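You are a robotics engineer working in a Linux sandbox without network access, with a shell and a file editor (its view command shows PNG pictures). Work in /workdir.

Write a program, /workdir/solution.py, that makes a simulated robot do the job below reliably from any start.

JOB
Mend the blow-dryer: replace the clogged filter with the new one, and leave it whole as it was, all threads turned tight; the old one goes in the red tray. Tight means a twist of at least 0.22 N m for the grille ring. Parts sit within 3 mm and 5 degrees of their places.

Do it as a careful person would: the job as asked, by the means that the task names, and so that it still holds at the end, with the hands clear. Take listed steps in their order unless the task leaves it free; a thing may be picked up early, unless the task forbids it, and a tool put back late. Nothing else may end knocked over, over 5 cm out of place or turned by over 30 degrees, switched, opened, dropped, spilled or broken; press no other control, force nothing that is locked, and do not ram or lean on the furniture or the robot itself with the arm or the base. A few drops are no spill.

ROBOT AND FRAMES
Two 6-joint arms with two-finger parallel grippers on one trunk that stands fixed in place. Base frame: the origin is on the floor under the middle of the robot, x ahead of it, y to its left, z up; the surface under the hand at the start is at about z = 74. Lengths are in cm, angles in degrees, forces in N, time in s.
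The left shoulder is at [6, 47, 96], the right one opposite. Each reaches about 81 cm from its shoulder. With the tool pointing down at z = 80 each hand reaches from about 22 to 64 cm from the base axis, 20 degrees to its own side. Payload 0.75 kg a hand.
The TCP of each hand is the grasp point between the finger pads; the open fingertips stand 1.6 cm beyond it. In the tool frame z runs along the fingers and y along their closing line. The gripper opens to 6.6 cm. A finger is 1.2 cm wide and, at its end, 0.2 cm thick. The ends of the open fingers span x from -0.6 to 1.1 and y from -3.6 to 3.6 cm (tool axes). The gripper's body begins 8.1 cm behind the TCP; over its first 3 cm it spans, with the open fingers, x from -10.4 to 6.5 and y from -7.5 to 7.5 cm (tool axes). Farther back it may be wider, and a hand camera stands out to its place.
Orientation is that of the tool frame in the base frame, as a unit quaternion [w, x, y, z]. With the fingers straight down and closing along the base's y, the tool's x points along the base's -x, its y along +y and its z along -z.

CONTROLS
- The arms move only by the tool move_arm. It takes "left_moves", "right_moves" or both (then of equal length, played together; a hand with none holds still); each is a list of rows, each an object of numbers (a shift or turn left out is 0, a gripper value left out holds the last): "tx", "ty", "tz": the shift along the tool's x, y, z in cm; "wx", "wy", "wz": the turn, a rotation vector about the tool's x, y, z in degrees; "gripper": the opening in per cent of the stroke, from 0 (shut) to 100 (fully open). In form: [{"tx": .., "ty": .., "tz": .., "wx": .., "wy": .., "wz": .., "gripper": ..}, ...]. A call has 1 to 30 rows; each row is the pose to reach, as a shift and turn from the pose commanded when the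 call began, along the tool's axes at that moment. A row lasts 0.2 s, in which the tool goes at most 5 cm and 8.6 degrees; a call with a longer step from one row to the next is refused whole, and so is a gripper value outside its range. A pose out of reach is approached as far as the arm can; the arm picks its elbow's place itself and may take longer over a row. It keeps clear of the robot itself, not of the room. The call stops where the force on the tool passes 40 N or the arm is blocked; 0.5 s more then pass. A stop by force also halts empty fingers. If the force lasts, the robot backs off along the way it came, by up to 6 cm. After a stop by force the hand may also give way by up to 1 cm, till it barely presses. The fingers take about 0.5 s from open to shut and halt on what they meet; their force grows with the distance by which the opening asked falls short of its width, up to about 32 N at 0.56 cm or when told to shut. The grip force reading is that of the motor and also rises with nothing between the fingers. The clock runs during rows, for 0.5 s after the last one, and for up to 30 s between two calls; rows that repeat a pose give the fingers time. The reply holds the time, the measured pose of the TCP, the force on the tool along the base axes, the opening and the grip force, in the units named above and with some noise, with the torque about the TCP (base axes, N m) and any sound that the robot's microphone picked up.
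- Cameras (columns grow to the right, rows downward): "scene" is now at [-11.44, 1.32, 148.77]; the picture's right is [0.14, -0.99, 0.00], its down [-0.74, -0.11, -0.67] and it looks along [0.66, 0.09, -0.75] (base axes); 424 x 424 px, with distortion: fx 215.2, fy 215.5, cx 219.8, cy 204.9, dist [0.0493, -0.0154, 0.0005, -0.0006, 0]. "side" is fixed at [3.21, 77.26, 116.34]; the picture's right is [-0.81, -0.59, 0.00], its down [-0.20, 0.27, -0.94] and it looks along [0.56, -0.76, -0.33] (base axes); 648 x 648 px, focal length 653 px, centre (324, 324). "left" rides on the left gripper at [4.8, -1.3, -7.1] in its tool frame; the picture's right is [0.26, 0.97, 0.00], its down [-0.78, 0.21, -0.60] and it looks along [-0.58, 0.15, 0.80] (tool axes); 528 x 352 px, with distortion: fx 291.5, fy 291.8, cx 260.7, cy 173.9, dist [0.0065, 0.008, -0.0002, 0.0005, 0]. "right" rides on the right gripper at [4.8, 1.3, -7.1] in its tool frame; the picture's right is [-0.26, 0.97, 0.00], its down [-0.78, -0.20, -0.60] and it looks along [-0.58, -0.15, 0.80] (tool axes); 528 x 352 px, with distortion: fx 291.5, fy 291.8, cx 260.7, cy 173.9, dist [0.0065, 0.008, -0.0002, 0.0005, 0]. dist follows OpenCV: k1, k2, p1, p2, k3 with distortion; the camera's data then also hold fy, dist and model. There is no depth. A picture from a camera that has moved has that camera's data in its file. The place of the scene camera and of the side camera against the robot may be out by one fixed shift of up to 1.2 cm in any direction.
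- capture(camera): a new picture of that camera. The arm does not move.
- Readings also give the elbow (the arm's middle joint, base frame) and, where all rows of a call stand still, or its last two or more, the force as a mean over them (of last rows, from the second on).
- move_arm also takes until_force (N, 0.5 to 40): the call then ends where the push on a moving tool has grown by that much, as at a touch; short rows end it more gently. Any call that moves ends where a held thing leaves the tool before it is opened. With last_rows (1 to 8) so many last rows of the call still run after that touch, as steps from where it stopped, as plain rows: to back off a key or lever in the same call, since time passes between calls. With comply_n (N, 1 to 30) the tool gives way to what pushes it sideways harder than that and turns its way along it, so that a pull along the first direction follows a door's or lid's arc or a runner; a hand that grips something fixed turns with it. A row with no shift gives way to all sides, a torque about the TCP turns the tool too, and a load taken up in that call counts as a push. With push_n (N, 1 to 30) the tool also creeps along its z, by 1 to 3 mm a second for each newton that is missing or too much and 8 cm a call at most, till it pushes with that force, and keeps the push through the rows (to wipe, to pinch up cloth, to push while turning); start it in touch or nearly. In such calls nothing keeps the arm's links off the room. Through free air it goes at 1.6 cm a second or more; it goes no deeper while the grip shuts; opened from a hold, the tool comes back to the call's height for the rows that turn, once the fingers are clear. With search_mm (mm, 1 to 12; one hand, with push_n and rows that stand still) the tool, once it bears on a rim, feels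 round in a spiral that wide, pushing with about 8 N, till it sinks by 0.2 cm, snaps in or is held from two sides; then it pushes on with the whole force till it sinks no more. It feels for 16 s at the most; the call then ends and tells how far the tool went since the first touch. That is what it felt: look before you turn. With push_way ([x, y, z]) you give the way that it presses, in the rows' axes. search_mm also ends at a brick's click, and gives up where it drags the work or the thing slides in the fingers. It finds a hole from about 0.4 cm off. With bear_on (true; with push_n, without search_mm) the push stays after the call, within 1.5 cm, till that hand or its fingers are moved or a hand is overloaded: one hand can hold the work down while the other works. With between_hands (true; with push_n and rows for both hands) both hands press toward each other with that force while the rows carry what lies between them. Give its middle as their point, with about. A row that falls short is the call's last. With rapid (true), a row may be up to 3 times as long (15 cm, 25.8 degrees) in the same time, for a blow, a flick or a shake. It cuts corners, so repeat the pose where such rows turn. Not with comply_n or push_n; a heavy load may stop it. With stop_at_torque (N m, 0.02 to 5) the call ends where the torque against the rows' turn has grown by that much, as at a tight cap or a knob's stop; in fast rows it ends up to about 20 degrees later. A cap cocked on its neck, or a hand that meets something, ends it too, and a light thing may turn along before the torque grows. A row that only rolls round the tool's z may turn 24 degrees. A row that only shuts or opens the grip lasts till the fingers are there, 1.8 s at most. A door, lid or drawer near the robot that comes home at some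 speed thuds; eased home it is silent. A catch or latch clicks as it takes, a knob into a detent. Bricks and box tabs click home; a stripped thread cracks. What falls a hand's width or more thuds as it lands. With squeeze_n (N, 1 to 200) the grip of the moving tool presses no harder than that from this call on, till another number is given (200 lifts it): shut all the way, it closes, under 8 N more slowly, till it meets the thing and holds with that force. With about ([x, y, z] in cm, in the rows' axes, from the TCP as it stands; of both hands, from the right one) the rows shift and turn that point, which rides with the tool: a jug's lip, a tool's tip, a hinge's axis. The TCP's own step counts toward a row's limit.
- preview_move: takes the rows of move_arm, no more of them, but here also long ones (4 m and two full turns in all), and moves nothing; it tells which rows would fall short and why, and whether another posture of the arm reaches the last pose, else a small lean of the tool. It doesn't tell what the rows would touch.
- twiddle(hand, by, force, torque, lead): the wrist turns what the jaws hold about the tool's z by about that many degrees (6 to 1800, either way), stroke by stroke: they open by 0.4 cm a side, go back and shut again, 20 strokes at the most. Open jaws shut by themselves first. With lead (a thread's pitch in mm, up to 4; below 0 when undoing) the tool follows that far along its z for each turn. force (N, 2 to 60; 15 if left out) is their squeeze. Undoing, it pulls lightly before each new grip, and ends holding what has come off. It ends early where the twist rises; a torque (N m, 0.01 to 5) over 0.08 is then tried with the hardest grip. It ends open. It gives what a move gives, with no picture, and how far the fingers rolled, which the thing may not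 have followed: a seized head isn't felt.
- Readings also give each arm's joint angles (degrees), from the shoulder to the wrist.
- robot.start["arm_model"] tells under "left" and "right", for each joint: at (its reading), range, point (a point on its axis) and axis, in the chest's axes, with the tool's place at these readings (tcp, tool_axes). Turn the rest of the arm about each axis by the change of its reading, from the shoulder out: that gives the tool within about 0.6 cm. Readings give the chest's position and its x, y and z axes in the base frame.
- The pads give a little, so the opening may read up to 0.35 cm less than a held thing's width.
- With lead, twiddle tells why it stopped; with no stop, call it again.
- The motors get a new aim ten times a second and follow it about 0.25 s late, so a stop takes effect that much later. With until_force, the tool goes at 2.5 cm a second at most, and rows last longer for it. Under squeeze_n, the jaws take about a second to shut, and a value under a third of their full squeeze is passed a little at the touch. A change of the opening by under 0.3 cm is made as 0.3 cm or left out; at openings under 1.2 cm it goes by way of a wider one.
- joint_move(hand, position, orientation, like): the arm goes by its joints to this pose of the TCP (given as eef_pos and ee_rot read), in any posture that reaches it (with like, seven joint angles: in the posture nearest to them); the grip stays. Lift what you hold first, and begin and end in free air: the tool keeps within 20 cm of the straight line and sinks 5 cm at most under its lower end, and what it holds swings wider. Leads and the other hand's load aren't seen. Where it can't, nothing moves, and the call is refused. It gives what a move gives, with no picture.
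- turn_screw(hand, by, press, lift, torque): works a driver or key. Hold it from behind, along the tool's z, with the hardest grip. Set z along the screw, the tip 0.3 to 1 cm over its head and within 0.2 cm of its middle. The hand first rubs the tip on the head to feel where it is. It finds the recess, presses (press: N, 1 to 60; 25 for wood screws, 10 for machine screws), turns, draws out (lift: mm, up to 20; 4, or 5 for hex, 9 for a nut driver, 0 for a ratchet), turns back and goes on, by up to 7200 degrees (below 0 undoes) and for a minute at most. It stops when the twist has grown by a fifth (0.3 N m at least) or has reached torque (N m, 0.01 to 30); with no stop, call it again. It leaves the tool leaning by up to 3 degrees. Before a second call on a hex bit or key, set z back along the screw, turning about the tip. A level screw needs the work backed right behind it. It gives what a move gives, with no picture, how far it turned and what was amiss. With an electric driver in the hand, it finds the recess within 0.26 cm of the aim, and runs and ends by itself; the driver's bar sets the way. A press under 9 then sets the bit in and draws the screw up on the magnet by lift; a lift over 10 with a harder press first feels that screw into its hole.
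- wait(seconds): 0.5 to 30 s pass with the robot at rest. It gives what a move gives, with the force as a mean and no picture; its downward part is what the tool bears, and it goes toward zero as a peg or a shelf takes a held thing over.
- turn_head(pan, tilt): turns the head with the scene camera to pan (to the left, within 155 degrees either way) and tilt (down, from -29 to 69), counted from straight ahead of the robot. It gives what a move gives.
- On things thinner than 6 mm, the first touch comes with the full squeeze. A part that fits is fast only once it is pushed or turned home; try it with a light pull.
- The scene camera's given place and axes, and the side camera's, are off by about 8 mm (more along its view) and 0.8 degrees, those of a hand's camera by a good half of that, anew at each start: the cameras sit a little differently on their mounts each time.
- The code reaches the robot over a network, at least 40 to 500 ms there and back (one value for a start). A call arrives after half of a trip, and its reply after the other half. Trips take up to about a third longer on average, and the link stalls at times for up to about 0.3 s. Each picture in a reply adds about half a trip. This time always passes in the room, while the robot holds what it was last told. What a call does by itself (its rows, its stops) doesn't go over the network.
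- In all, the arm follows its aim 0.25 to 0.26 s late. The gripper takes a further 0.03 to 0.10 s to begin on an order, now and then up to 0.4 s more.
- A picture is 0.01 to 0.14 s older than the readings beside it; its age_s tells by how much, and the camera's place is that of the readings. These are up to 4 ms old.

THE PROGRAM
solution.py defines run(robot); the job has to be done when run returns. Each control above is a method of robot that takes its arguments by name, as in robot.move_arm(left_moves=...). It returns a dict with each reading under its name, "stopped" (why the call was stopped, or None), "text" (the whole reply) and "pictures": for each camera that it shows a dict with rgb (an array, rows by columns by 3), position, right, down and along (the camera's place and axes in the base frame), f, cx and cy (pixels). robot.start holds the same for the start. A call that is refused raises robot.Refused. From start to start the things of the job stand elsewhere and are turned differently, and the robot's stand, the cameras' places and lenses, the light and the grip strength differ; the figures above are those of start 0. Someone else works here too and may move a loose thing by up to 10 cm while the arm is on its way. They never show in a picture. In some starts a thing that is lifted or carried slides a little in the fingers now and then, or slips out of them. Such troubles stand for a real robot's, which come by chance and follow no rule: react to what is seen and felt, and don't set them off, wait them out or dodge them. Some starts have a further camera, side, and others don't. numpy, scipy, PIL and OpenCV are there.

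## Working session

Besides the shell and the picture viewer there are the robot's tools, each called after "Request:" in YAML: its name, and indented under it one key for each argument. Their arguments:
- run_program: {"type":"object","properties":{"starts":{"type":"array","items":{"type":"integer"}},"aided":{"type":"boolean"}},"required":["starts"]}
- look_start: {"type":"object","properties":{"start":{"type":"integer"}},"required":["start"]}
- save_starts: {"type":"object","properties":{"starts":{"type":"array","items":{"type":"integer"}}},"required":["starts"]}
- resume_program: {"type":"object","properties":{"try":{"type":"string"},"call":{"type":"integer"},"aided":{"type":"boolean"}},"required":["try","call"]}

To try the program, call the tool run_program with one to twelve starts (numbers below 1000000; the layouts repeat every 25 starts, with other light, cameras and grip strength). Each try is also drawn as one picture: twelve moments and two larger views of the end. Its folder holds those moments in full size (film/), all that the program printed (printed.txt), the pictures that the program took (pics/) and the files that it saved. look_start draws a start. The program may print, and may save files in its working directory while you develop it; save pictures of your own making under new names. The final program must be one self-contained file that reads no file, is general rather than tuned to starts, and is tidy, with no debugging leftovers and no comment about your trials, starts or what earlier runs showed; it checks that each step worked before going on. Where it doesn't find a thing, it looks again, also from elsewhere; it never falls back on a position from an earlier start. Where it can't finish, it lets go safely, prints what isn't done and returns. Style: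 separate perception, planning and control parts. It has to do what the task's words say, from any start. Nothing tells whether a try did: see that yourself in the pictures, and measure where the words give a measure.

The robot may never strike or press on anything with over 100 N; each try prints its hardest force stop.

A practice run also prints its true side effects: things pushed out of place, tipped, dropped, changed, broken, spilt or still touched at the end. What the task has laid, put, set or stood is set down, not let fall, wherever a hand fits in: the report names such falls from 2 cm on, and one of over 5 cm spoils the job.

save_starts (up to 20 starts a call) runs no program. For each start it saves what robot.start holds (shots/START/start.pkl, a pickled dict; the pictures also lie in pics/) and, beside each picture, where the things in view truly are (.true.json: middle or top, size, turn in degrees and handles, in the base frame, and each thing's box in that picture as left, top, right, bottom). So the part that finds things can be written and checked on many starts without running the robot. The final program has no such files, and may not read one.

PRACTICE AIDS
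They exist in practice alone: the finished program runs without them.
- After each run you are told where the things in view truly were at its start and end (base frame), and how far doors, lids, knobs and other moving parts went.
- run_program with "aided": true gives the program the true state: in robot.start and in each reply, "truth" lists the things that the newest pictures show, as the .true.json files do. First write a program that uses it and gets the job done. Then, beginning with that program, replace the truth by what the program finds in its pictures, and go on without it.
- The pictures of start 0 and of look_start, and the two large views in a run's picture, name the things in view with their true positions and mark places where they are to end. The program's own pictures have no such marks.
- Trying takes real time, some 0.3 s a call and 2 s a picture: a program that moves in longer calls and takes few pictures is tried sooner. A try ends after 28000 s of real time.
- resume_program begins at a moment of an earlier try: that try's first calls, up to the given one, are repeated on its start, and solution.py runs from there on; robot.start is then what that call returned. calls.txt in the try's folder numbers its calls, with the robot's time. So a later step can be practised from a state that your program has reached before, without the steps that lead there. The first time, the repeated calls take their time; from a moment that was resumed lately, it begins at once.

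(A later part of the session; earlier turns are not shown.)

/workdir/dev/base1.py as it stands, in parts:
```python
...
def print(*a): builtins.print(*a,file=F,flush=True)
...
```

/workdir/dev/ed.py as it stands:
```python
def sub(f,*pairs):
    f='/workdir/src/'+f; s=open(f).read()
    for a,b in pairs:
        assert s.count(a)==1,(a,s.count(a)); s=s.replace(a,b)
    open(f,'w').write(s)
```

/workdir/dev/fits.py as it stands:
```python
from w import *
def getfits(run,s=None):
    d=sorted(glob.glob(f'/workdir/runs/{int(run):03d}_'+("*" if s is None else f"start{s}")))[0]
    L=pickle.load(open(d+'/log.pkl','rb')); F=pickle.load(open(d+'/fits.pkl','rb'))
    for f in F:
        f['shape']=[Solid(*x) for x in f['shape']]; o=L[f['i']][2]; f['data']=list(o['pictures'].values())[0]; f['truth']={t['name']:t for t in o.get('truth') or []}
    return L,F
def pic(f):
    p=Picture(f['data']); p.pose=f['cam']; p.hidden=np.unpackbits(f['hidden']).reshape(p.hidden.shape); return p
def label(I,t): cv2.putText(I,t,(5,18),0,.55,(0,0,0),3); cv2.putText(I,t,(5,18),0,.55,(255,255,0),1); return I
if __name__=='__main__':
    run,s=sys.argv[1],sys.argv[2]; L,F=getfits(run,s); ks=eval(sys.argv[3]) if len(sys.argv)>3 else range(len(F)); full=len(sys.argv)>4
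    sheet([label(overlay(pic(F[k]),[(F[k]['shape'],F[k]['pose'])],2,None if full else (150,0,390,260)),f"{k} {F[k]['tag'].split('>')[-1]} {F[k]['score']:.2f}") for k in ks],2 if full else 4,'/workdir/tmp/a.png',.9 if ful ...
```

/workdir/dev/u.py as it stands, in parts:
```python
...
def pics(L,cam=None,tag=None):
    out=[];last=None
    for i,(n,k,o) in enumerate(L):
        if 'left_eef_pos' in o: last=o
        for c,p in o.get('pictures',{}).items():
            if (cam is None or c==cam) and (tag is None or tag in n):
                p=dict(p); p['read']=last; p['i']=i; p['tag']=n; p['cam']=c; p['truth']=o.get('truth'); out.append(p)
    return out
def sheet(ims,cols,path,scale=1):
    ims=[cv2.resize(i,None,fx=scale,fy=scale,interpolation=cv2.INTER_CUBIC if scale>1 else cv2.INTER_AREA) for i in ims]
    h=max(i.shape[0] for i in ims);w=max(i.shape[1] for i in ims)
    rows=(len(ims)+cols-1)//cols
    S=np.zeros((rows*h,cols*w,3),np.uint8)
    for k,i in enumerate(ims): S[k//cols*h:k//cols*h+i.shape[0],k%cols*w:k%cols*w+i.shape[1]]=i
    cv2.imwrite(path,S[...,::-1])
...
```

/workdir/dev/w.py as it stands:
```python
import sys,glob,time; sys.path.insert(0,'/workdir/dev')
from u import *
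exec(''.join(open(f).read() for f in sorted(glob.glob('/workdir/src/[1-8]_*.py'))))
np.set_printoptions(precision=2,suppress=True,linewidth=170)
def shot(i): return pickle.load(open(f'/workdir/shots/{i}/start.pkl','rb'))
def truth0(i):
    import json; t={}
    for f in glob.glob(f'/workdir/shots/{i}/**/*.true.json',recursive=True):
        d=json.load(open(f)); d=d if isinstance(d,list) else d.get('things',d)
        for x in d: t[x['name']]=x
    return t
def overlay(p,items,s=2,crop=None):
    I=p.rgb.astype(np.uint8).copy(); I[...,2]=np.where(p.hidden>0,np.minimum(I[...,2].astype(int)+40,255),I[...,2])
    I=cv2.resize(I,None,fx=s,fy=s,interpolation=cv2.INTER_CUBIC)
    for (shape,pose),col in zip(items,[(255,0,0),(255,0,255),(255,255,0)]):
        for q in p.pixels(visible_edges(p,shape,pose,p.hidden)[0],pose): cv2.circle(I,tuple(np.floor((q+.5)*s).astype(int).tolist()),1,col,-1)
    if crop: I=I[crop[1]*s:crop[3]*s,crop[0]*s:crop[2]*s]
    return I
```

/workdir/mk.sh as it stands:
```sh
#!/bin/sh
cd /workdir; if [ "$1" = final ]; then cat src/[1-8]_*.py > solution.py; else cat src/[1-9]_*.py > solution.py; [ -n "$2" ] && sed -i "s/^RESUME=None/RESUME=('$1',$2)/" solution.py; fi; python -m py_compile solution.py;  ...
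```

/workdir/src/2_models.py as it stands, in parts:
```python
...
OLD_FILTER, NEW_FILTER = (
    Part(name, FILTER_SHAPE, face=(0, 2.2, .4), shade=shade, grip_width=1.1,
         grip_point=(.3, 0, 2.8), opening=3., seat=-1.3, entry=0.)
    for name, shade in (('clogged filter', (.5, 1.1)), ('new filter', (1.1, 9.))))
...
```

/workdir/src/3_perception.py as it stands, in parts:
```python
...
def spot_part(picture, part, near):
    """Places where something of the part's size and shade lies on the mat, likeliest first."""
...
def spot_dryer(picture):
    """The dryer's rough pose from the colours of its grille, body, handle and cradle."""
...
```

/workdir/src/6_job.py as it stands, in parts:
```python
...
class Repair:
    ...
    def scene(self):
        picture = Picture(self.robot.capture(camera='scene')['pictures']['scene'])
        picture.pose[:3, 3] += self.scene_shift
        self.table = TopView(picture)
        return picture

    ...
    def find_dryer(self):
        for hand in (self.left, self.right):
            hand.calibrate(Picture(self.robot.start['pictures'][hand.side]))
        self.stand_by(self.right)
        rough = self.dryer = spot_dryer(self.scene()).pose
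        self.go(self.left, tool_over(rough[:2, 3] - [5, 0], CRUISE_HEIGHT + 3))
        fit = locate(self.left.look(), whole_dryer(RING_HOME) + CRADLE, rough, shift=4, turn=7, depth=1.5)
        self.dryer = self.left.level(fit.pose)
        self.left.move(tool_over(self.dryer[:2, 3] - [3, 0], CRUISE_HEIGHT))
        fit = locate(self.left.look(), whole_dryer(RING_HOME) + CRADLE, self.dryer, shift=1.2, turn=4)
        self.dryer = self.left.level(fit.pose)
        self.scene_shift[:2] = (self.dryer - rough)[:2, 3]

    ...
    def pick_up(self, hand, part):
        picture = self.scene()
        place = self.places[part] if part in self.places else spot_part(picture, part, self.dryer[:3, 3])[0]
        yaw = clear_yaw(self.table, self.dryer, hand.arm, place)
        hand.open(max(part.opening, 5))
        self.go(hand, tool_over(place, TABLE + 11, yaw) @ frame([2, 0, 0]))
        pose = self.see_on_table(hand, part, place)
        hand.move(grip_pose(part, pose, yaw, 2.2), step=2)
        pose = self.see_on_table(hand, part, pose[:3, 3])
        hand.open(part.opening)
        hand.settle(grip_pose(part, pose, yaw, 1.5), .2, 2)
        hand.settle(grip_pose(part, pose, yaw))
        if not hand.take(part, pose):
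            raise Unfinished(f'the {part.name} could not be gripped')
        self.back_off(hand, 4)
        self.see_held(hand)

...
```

```bash
cd /workdir && cut -c1-230 runs/010_start1/out.txt; cat runs/010_start1/calls.txt | tail -5; nproc; free -g
```

```text
1 3.2 find_dryer>stand_by>move 11 [ 31.89 -37.62 102.41] q6 19.1 w 6.59 Fz 1.9 Tz -0.05   
3 6.7 find_dryer>go>move 11 [44.34  8.36 98.31] q6 45.1 w 6.59 Fz -3.2 Tz 0.03   
   fit 0 pic 4 find_dryer 10 0.59 [47.44 10.7  88.92] tilt[-1.2  0.1] d [-1.81  2.45  0.42]
5 8.3 find_dryer>move 2 [44.53 10.8  95.19] q6 42.6 w 6.59 Fz 0.5 Tz -0.04   
   fit 1 pic 6 find_dryer 10 0.73 [47.91 10.92 88.56] tilt[1.5 1.3] d [ 0.45  0.02 -0.42]
8 12.1 unscrew_ring>grip_ring>move 12 [47.97 10.93 92.49] q6 -165.5 w 6.59 Fz -1.9 Tz 0.0 bl[48.1, 10.0, 89.1]y-90t0 gr[48.1, 10.0, 88.4]y-90t0 cl[48.1, 10.0, 88.4]y-90t0  
   fit 2 pic 9 see_dryer 5 0.72 [48.28 10.46 88.7 ] tilt[-0.1  1.2] d [ 0.22 -0.29  0.06]
10 13.6 unscrew_ring>grip_ring>settle>move 2 [48.17 10.46 91.34] q6 -165.5 w 6.59 Fz -1.3 Tz -0.01 bl[48.1, 10.0, 89.1]y-90t0 gr[48.1, 10.0, 88.4]y-90t0 cl[48.1, 10.0, 88.4]y-90t0  
11 14.6 unscrew_ring>grip_ring>settle>move 2 [48.22 10.38 89.82] q6 -165.5 w 6.59 Fz 1.6 Tz 0.02 bl[48.1, 10.0, 89.1]y-90t0 gr[48.1, 10.0, 88.4]y-90t0 cl[48.1, 10.0, 88.4]y-90t0  
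12 15.5 unscrew_ring>grip_ring>settle 1 [48.26 10.42 89.78] q6 -165.5 w 6.59 Fz 0.0 Tz 0.01 bl[48.1, 10.0, 89.1]y-90t0 gr[48.1, 10.0, 88.4]y-90t0 cl[48.1, 10.0, 88.4]y-90t0  
13 16.4 unscrew_ring>grip_ring>settle 1 [48.26 10.66 89.75] q6 -165.6 w 6.59 Fz -0.6 Tz 0.03 bl[48.1, 10.0, 89.1]y-90t0 gr[48.1, 10.0, 88.4]y-90t0 cl[48.1, 10.0, 88.4]y-90t0  
14 17.9 unscrew_ring>grip_ring>take 1 [48.08 10.51 89.8 ] q6 -165.6 w 5.9 Fz 1.1 Tz -0.06 bl[48.1, 10.0, 89.2]y-90t0 gr[48.1, 10.0, 88.5]y-90t0 cl[48.1, 10.0, 88.5]y-90t0  
15 24.6 unscrew_ring>roll 30 [48.13 10.38 90.07] q6 70.0 w 5.86 Fz 1.9 Tz -0.04 bl[47.9, 9.9, 89.4]y-90t1 gr[47.9, 9.9, 88.8]y147t1 cl[47.9, 9.9, 88.7]y-90t1  
16 27.8 unscrew_ring>roll 12 [48.13 10.39 90.17] q6 164.6 w 5.86 Fz -4.3 Tz -0.04 bl[48.0, 9.9, 89.4]y-89t1 gr[48.0, 9.9, 88.9]y-118t1 cl[48.1, 9.9, 88.7]y-90t1  
17 28.7 unscrew_ring>open 1 [48.19 10.6  90.27] q6 165.0 w 6.59 Fz 1.1 Tz -0.01 bl[48.0, 9.9, 89.4]y-89t1 gr[48.0, 9.9, 88.9]y-118t1 cl[48.0, 9.9, 88.7]y-89t1  
18 30.3 unscrew_ring>back_off>move 4 [48.37 10.47 92.86] q6 165.2 w 6.59 Fz -0.9 Tz 0.01 bl[48.0, 9.9, 89.4]y-89t1 gr[48.0, 9.9, 88.9]y-118t1 cl[48.0, 9.9, 88.7]y-89t1  
19 34.2 unscrew_ring>grip_ring>move 16 [48.36 10.58 92.5 ] q6 -165.2 w 6.59 Fz 0.5 Tz 0.0 bl[48.0, 9.9, 89.4]y-89t1 gr[48.0, 9.9, 88.9]y-118t1 cl[48.0, 9.9, 88.7]y-89t1  
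   fit 3 pic 20 see_dryer 5 0.69 [48.23 10.33 88.97] tilt[0.7 0.8] d [-0.05 -0.13  0.27]
21 35.5 unscrew_ring>grip_ring>settle 1 [48.3  10.45 91.63] q6 -165.5 w 6.59 Fz 2.2 Tz -0.03 bl[48.0, 9.9, 89.4]y-89t1 gr[48.0, 9.9, 88.9]y-118t1 cl[48.0, 9.9, 88.7]y-89t1  
22 36.3 unscrew_ring>grip_ring>settle 1 [48.16 10.27 91.84] q6 -164.8 w 6.59 Fz -2.1 Tz -0.02 bl[48.0, 9.9, 89.4]y-89t1 gr[48.0, 9.9, 88.9]y-118t1 cl[48.0, 9.9, 88.7]y-89t1  
23 37.4 unscrew_ring>grip_ring>settle>move 2 [48.19 10.23 91.03] q6 -165.1 w 6.59 Fz 2.6 Tz 0.01 bl[48.0, 9.9, 89.4]y-89t1 gr[48.0, 9.9, 88.9]y-118t1 cl[48.0, 9.9, 88.7]y-89t1  
24 38.2 unscrew_ring>grip_ring>settle 1 [48.21 10.21 90.99] q6 -165.1 w 6.59 Fz 1.6 Tz 0.02 bl[48.0, 9.9, 89.4]y-89t1 gr[48.0, 9.9, 88.9]y-118t1 cl[48.0, 9.9, 88.7]y-89t1  
25 39.1 unscrew_ring>grip_ring>settle 1 [48.16 10.18 90.16] q6 -165.2 w 6.59 Fz 1.5 Tz 0.01 bl[48.0, 9.9, 89.4]y-89t1 gr[48.0, 9.9, 88.9]y-118t1 cl[48.0, 9.9, 88.7]y-89t1  
26 40.6 unscrew_ring>grip_ring>take 1 [48.19 10.24 90.13] q6 -165.3 w 5.94 Fz 1.7 Tz 0.0 bl[48.1, 9.9, 89.4]y-89t1 gr[48.0, 9.9, 88.9]y-118t1 cl[48.0, 9.9, 88.7]y-90t1  
27 47.3 unscrew_ring>roll 30 [48.28 10.35 90.27] q6 69.7 w 5.94 Fz -2.1 Tz -0.05 bl[48.2, 10.0, 89.4]y-90t1 gr[48.2, 10.0, 89.0]y117t0 cl[48.2, 10.0, 88.7]y-90t1  
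28 50.4 unscrew_ring>roll 12 [48.23 10.38 90.33] q6 164.2 w 5.94 Fz -3.4 Tz -0.03 bl[48.1, 10.0, 89.4]y-90t0 gr[48.1, 10.0, 89.1]y-148t0 cl[48.1, 10.0, 88.7]y-90t0  
29 51.5 unscrew_ring>open 1 [48.25 10.33 90.68] q6 164.7 w 6.59 Fz -0.8 Tz 0.0 bl[48.1, 10.0, 89.4]y-90t0 gr[48.1, 10.0, 89.1]y-148t0 cl[48.1, 10.0, 88.7]y-90t0  
30 52.9 unscrew_ring>back_off>move 4 [48.32 10.29 93.08] q6 164.7 w 6.59 Fz -1.3 Tz -0.03 bl[48.1, 10.0, 89.4]y-90t0 gr[48.1, 10.0, 89.1]y-148t0 cl[48.1, 10.0, 88.7]y-90t0  
31 56.8 unscrew_ring>grip_ring>move 16 [48.34 10.33 93.21] q6 -165.1 w 6.59 Fz -3.0 Tz 0.0 bl[48.1, 10.0, 89.4]y-90t0 gr[48.1, 10.0, 89.1]y-148t0 cl[48.1, 10.0, 88.7]y-90t0  
   fit 4 pic 32 see_dryer 5 0.67 [48.24 10.44 89.08] tilt[0.2 0.9] d [0.   0.11 0.1 ]
33 58.1 unscrew_ring>grip_ring>settle>move 1 [48.24 10.43 91.86] q6 -165.5 w 6.59 Fz 1.1 Tz -0.02 bl[48.1, 10.0, 89.4]y-90t0 gr[48.1, 10.0, 89.1]y-148t0 cl[48.1, 10.0, 88.7]y-90t0  
34 58.9 unscrew_ring>grip_ring>settle 1 [48.17 10.36 91.92] q6 -165.5 w 6.59 Fz -2.8 Tz 0.02 bl[48.1, 10.0, 89.4]y-90t0 gr[48.1, 10.0, 89.1]y-148t0 cl[48.1, 10.0, 88.7]y-90t0  
35 60.0 unscrew_ring>grip_ring>settle>move 2 [48.22 10.4  90.65] q6 -165.6 w 6.59 Fz 1.7 Tz 0.0 bl[48.1, 10.0, 89.4]y-90t0 gr[48.1, 10.0, 89.1]y-148t0 cl[48.1, 10.0, 88.7]y-90t0  
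36 61.6 unscrew_ring>grip_ring>take 1 [48.22 10.41 90.7 ] q6 -165.6 w 5.9 Fz 0.0 Tz 0.02 bl[48.1, 10.0, 89.4]y-90t0 gr[48.1, 10.0, 89.1]y-148t0 cl[48.1, 10.0, 88.7]y-90t0  
37 68.3 unscrew_ring>roll 30 [48.21 10.39 90.83] q6 70.2 w 5.9 Fz -0.5 Tz -0.04 bl[48.1, 9.9, 89.4]y-90t0 gr[48.1, 10.0, 89.2]y88t1 cl[48.1, 9.9, 88.7]y-90t0  
38 71.4 unscrew_ring>roll 12 [48.22 10.37 91.05] q6 164.5 w 5.9 Fz -2.9 Tz -0.02 bl[48.1, 9.9, 89.4]y-89t0 gr[48.1, 10.0, 89.4]y-178t1 cl[48.1, 9.9, 88.7]y-90t0  
39 73.1 unscrew_ring>lift_off>move 5 [48.3  10.37 93.26] q6 164.9 w 5.9 Fz -3.4 Tz -0.03 bl[48.1, 9.9, 89.4]y-89t0 gr[48.2, 9.9, 91.6]y-177t1 cl[48.1, 9.9, 88.7]y-90t0  
   fit 5 pic 40 see_held 1 0.93 [48.36 10.36 91.16] tilt[-0.5  0. ] d [ 0.02 -0.03 -0.04]
41 77.8 unscrew_ring>set_aside>go>move 17 [33.07 18.1  82.8 ] q6 45.9 w 5.9 Fz 1.8 Tz -0.02 gr[33.0, 17.8, 81.2]y58t0  
   fit 6 pic 42 see_held 1 0.96 [33.03 18.1  80.71] tilt[0.2 0.5] d [0.01 0.   0.01]
43 79.8 unscrew_ring>set_aside>set_down>move 5 [33.   17.98 77.35] q6 46.0 w 5.9 Fz 1.9 Tz 0.0 gr[32.9, 17.7, 75.8]y58t0  
44 80.7 unscrew_ring>set_aside>set_down>touch_down>nudge 1 [32.96 18.02 76.93] q6 46.0 w 5.9 Fz 2.0 Tz 0.01 gr[32.9, 17.7, 75.3]y58t0  
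45 81.5 unscrew_ring>set_aside>set_down>touch_down>nudge 1 [32.97 18.   76.65] q6 45.9 w 5.9 Fz 1.4 Tz 0.01 gr[32.9, 17.7, 75.1]y58t0  
46 82.5 unscrew_ring>set_aside>set_down>touch_down>nudge 1 [32.93 18.03 76.45] q6 45.9 w 5.9 Fz 2.1 Tz 0.01 gr[32.8, 17.7, 74.8]y58t0  
47 83.4 unscrew_ring>set_aside>set_down>touch_down>nudge 1 [32.94 18.04 76.29] q6 46.0 w 5.9 Fz 10.2 Tz 0.06 gr[32.8, 17.7, 74.7]y58t0  
48 84.6 unscrew_ring>set_aside>set_down>open 1 [32.93 18.06 76.03] q6 46.8 w 6.59 Fz 2.1 Tz 0.03 gr[32.9, 17.7, 74.7]y58t0  
49 86.7 unscrew_ring>set_aside>set_down>back_off>move 7 [32.79 18.07 82.5 ] q6 46.6 w 6.59 Fz -4.6 Tz -0.02   
   fit 7 pic 50 see_on_table 1 0.85 [32.88 18.09 74.24] tilt[0.3 0. ] d [-0.12 -0.16  0.24]
51 90.0 take_out>go>move 11 [48.98 10.26 95.96] q6 40.0 w 6.59 Fz 1.8 Tz 0.03   
   fit 8 pic 52 see_dryer 5 0.84 [48.12 10.33 88.9 ] tilt[0.2 0.6] d [-0.12 -0.11 -0.17]
54 91.7 take_out>open 1 [48.85 10.39 95.6 ] q6 40.0 w 5.79 Fz 0.5 Tz -0.01   
55 93.1 take_out>settle>move 4 [48.6  10.5  92.85] q6 40.5 w 5.79 Fz 2.3 Tz -0.03 bl[48.1, 9.9, 89.4]y-89t0 cl[48.1, 9.9, 88.7]y-90t0  
56 94.0 take_out>settle 1 [48.54 10.17 93.45] q6 40.8 w 5.79 Fz -2.7 Tz -0.02 bl[48.1, 9.9, 89.4]y-89t0 cl[48.1, 9.9, 88.7]y-90t0  
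   fit 9 pic 57 see_dryer 5 0.86 [48.15 10.34 88.91] tilt[0.  0.5] d [0.03 0.01 0.01]
58 95.4 take_out>settle>move 2 [48.38 10.26 91.38] q6 40.5 w 5.79 Fz 1.7 Tz 0.02 bl[48.1, 9.9, 89.4]y-89t0 cl[48.1, 9.9, 88.7]y-90t0  
59 96.3 take_out>settle 1 [48.38 10.24 91.26] q6 40.5 w 5.79 Fz -0.3 Tz -0.01 bl[48.1, 9.9, 89.4]y-89t0 cl[48.1, 9.9, 88.7]y-90t0  
60 97.1 take_out>settle 1 [48.52 10.39 91.47] q6 40.3 w 5.79 Fz -1.7 Tz -0.01 bl[48.1, 9.9, 89.4]y-89t0 cl[48.1, 9.9, 88.7]y-90t0  
61 98.7 take_out>take 1 [48.53 10.39 91.49] q6 40.3 w 3.87 Fz -0.4 Tz -0.02 bl[48.1, 10.0, 89.4]y-89t0 cl[48.1, 9.9, 88.7]y-90t1  
62 100.2 take_out>lift_off>move 4 [48.58 10.36 93.36] q6 40.3 w 3.87 Fz -2.6 Tz 0.04 bl[48.2, 10.0, 91.3]y-89t0 cl[48.1, 9.9, 88.7]y-90t1  
   fit 10 pic 63 see_held 2 0.82 [48.21 10.34 90.24] tilt[-1.2  2.1] d [ 0.01 -0.01  0.04]
64 103.9 take_out>set_aside>go>move 12 [56.93 24.71 83.1 ] q6 23.0 w 3.87 Fz 1.8 Tz 0.04 bl[56.6, 24.5, 81.2]y-90t1  
   fit 11 pic 65 see_held 2 0.86 [56.55 24.71 79.91] tilt[-1.5  1.9] d [ 0.  0. -0.]
66 105.9 take_out>set_aside>set_down>move 5 [57.1  24.83 78.41] q6 24.1 w 3.87 Fz 2.6 Tz 0.02 bl[56.9, 24.7, 76.5]y-90t3  
67 106.8 take_out>set_aside>set_down>touch_down>nudge 1 [57.1  24.83 78.06] q6 24.1 w 3.87 Fz 1.8 Tz -0.01 bl[56.9, 24.7, 76.1]y-90t3  
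68 107.6 take_out>set_aside>set_down>touch_down>nudge 1 [57.01 24.87 77.57] q6 24.1 w 3.87 Fz 1.4 Tz 0.0 bl[56.8, 24.7, 75.6]y-90t3  
69 108.5 take_out>set_aside>set_down>touch_down>nudge 1 [56.98 24.88 77.21] q6 24.1 w 3.87 Fz 3.6 Tz 0.01 bl[56.7, 24.7, 75.3]y-90t3  
70 109.3 take_out>set_aside>set_down>touch_down>nudge 1 [57.13 24.81 77.21] q6 24.1 w 3.87 Fz 6.2 Tz -0.02 bl[56.9, 24.6, 75.3]y-90t3  
71 110.4 take_out>set_aside>set_down>open 1 [57.1  24.87 76.98] q6 24.2 w 5.78 Fz 1.7 Tz -0.01 bl[56.8, 24.6, 75.2]y-90t0  
72 112.4 take_out>set_aside>set_down>back_off>move 7 [56.84 24.88 82.66] q6 24.3 w 5.78 Fz -2.6 Tz 0.02   
   fit 12 pic 73 see_on_table 2 0.84 [56.74 24.8  73.97] tilt[-0.6  1.5] d [-0.01  0.05 -0.03]
74 115.7 take_out>go>move 11 [48.69 10.47 95.06] q6 40.7 w 5.78 Fz 2.2 Tz -0.03   
   fit 13 pic 75 see_dryer 4 0.90 [48.16 10.32 88.93] tilt[0.5 0.6] d [ 0.01 -0.03  0.02]
77 117.4 take_out>open 1 [48.68 10.47 94.86] q6 40.7 w 2.98 Fz 2.2 Tz -0.05   
78 118.8 take_out>settle>move 4 [48.63 10.27 92.78] q6 40.6 w 2.98 Fz 1.2 Tz -0.02 cl[48.1, 9.9, 88.7]y-90t1  
79 119.8 take_out>settle 1 [48.58 10.29 92.33] q6 40.5 w 2.98 Fz 1.8 Tz -0.01 cl[48.1, 9.9, 88.7]y-90t1  
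   fit 14 pic 80 see_dryer 4 0.85 [48.15 10.32 88.91] tilt[0.6 0.4] d [-0.   -0.   -0.02]
81 121.2 take_out>settle>move 2 [48.5  10.23 90.89] q6 40.5 w 2.98 Fz 1.5 Tz -0.01 cl[48.1, 9.9, 88.7]y-90t1  
82 122.1 take_out>settle 1 [48.42 10.29 90.29] q6 40.5 w 2.98 Fz 1.3 Tz -0.02 cl[48.1, 9.9, 88.7]y-90t1  
83 123.1 take_out>take 1 [48.41 10.29 90.26] q6 40.5 w 1.06 Fz -0.4 Tz -0.02 cl[48.1, 9.9, 88.7]y-90t1  
84 125.1 take_out>lift_off>move 6 [48.5  10.2  92.44] q6 40.5 w 1.06 Fz -2.3 Tz -0.02 cl[48.2, 9.8, 90.9]y-90t0  
   fit 15 pic 85 see_held 2 0.78 [48.21 10.18 89.95] tilt[-1.6  1. ] d [-0.02 -0.01  0.15]
86 129.0 take_out>set_aside>go>move 13 [31.12 -2.95 82.64] q6 62.9 w 1.06 Fz 2.4 Tz -0.03 cl[30.7, -3.4, 80.9]y-89t0  
   fit 16 pic 87 see_held 2 0.77 [30.85 -2.94 80.15] tilt[-1.3  0.9] d [ 0.  0. -0.]
88 131.0 take_out>set_aside>set_down>move 5 [31.54 -3.12 77.85] q6 63.8 w 1.06 Fz 2.3 Tz 0.0 cl[31.1, -3.5, 76.1]y-90t2  
89 131.9 take_out>set_aside>set_down>touch_down>nudge 1 [31.53 -3.17 77.54] q6 63.8 w 1.06 Fz 1.6 Tz -0.04 cl[31.1, -3.6, 75.8]y-90t2  
90 132.8 take_out>set_aside>set_down>touch_down>nudge 1 [31.56 -3.26 77.27] q6 63.8 w 1.06 Fz 1.3 Tz -0.02 cl[31.1, -3.6, 75.6]y-90t2  
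91 133.6 take_out>set_aside>set_down>touch_down>nudge 1 [31.58 -3.29 76.99] q6 63.8 w 1.06 Fz 3.5 Tz 0.01 cl[31.2, -3.7, 75.3]y-90t2  
92 134.5 take_out>set_aside>set_down>touch_down>nudge 1 [31.63 -3.42 76.99] q6 63.8 w 1.06 Fz 7.0 Tz -0.04 cl[31.2, -3.8, 75.3]y-90t2  
93 135.5 take_out>set_aside>set_down>open 1 [31.61 -3.36 76.67] q6 64.0 w 3.06 Fz 1.8 Tz 0.03 cl[31.2, -3.8, 75.2]y-90t0  
94 137.6 take_out>set_aside>set_down>back_off>move 7 [31.28 -3.44 82.5 ] q6 64.1 w 3.06 Fz -2.7 Tz -0.03   
   fit 17 pic 95 see_on_table 2 0.66 [31.64 -3.11 73.76] tilt[5.7 2.5] d [ 0.14 -0.11 -0.24]
Traceback (most recent call last):
  File "solution.py", line 1068, in run
    try: _run(_Proxy(robot))
         ~~~~^^^^^^^^^^^^^^^
  File "solution.py", line 1031, in run
    Repair(robot).do()
    ~~~~~~~~~~~~~~~~^^
  File "solution.py", line 1022, in do
    self.pick_up(self.left, part)
    ~~~~~~~~~~~~^^^^^^^^^^^^^^^^^
  File "solution.py", line 936, in pick_up
    place = self.places[part] if part in self.places else spot_part(picture, part, self.dryer[:3, 3])[0]
                                                          ~~~~~~~~~~~~~~~~~~~~~~~~~~~~~~~~~~~~~~~~~~~^^^
IndexError: list index out of range

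92 134.5 s move_arm
93 135.5 s move_arm
94 137.6 s move_arm
95 137.7 s capture
96 138.1 s capture
2
               total        used        free      shared  buff/cache   available
Mem:               3           0           3           0           0           3
Swap:              0           0           0
```

```bash
cd /workdir/dev && cat > t2.py <<'E'
from fits import *
L,F=getfits(10,1)
ps=pics(L,'scene')
print([p['i'] for p in ps])
sheet([ps[0]['rgb'],ps[-1]['rgb']],2,'/workdir/tmp/a.png',2)
E
python t2.py
```

```text
[0, 2, 7, 53, 76, 96]
```

View /workdir/tmp/a.png

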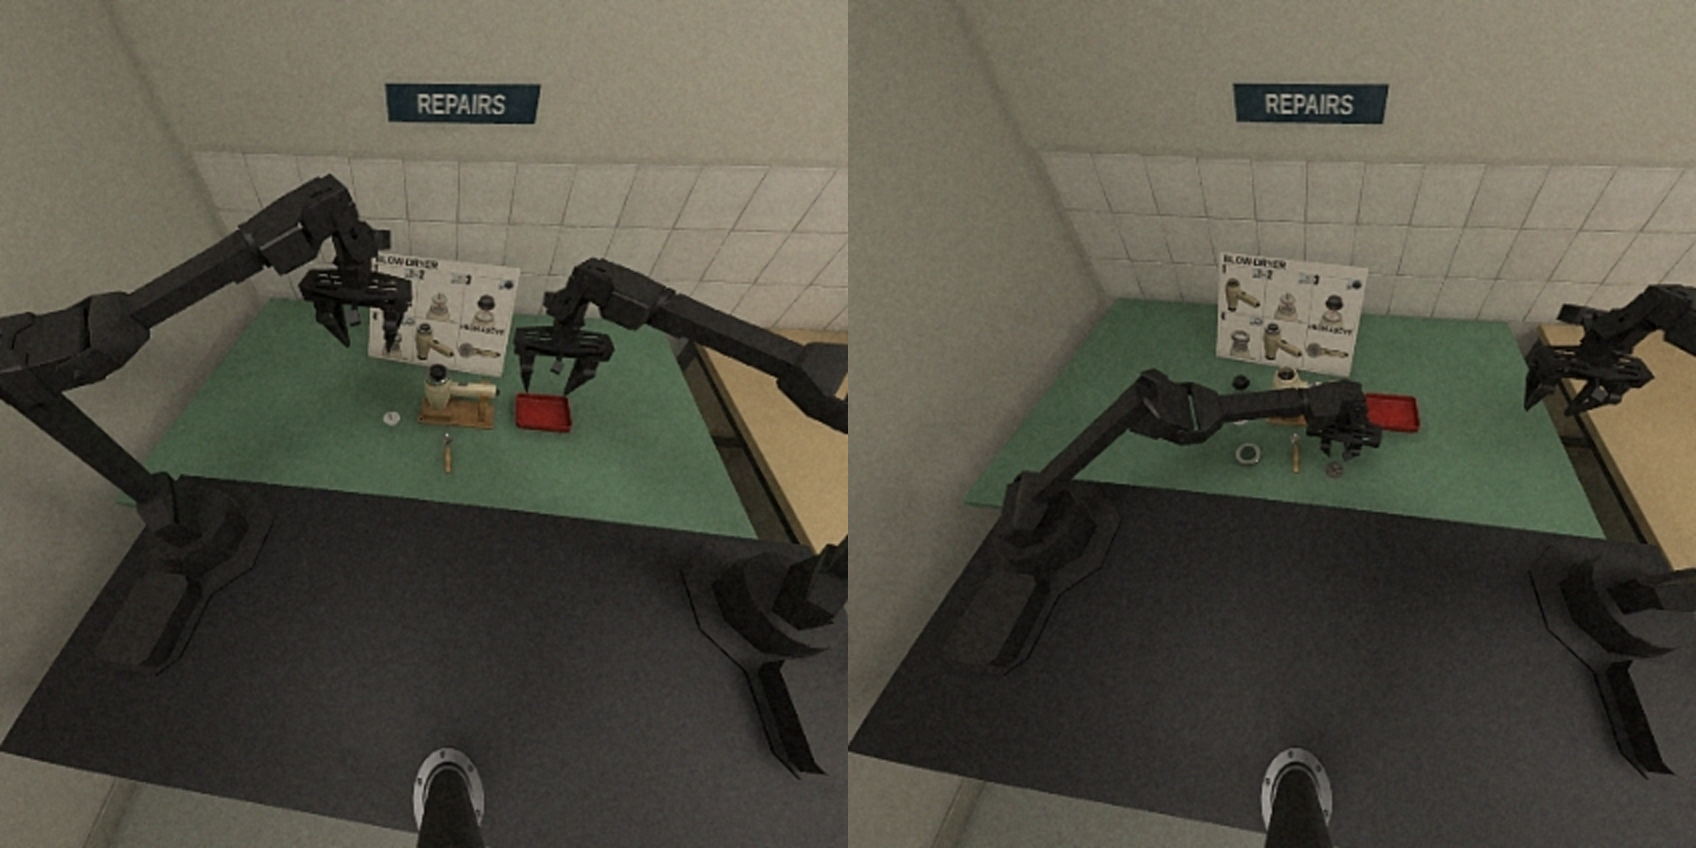

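```bash
cd /workdir/dev && python - <<'E'
from ed import *
sub('6_job.py',("        rough = self.dryer = spot_dryer(self.scene()).pose\n","        picture = self.scene()\n        rough = self.dryer = spot_dryer(picture).pose\n        self.places[NEW_FILTER] = spot_part(picture, NEW_FILTER, rough[:3, 3])[0]\n"))
E
cd .. && ./mk.sh 010_start1 95
```

```text
1072 solution.py
```

Request:
resume_program:
  try: "010_start1"
  call: 95
  aided: true

```text
start 1: the program ran to its end; ended at 463 s after 300 calls; force stops 0; side effects: none; picture: runs/011_start1/film.png
truly, at the start (base frame, cm): new filter middle [44.2, 22.4, 75.2], turned 22.0 degrees; black grille middle [48.1, 10.0, 89.1], turned -90.0 degrees; grille ring middle [48.1, 10.0, 88.4], turned -90.0 degrees; scrap top [50.1, -18.0, 74.4], turned -90.0 degrees; cream dryer housing middle [48.1, 4.4, 81.7], turned -90.0 degrees; wood-handled spoon middle [35.1, 6.0, 74.4], turned -82.0 degrees; red tray middle [50.1, -18.0, 75.3], turned -90.0 degrees
truly, at the end (base frame, cm): new filter middle [55.2, 16.6, 75.2], turned 65.0 degrees; black grille middle [48.5, 9.6, 89.4], turned -94.0 degrees; grille ring middle [48.5, 9.7, 88.7], turned 43.0 degrees; clogged filter middle [50.9, -18.6, 75.6], turned -89.0 degrees; scrap top [50.2, -18.0, 74.4], turned -90.0 degrees; red tray middle [50.2, -18.0, 75.3], turned -90.0 degrees; cream dryer housing middle [48.1, 4.3, 81.8], turned -91.0 degrees; wood-handled spoon middle [35.1, 6.0, 74.4], turned -82.0 degrees
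```

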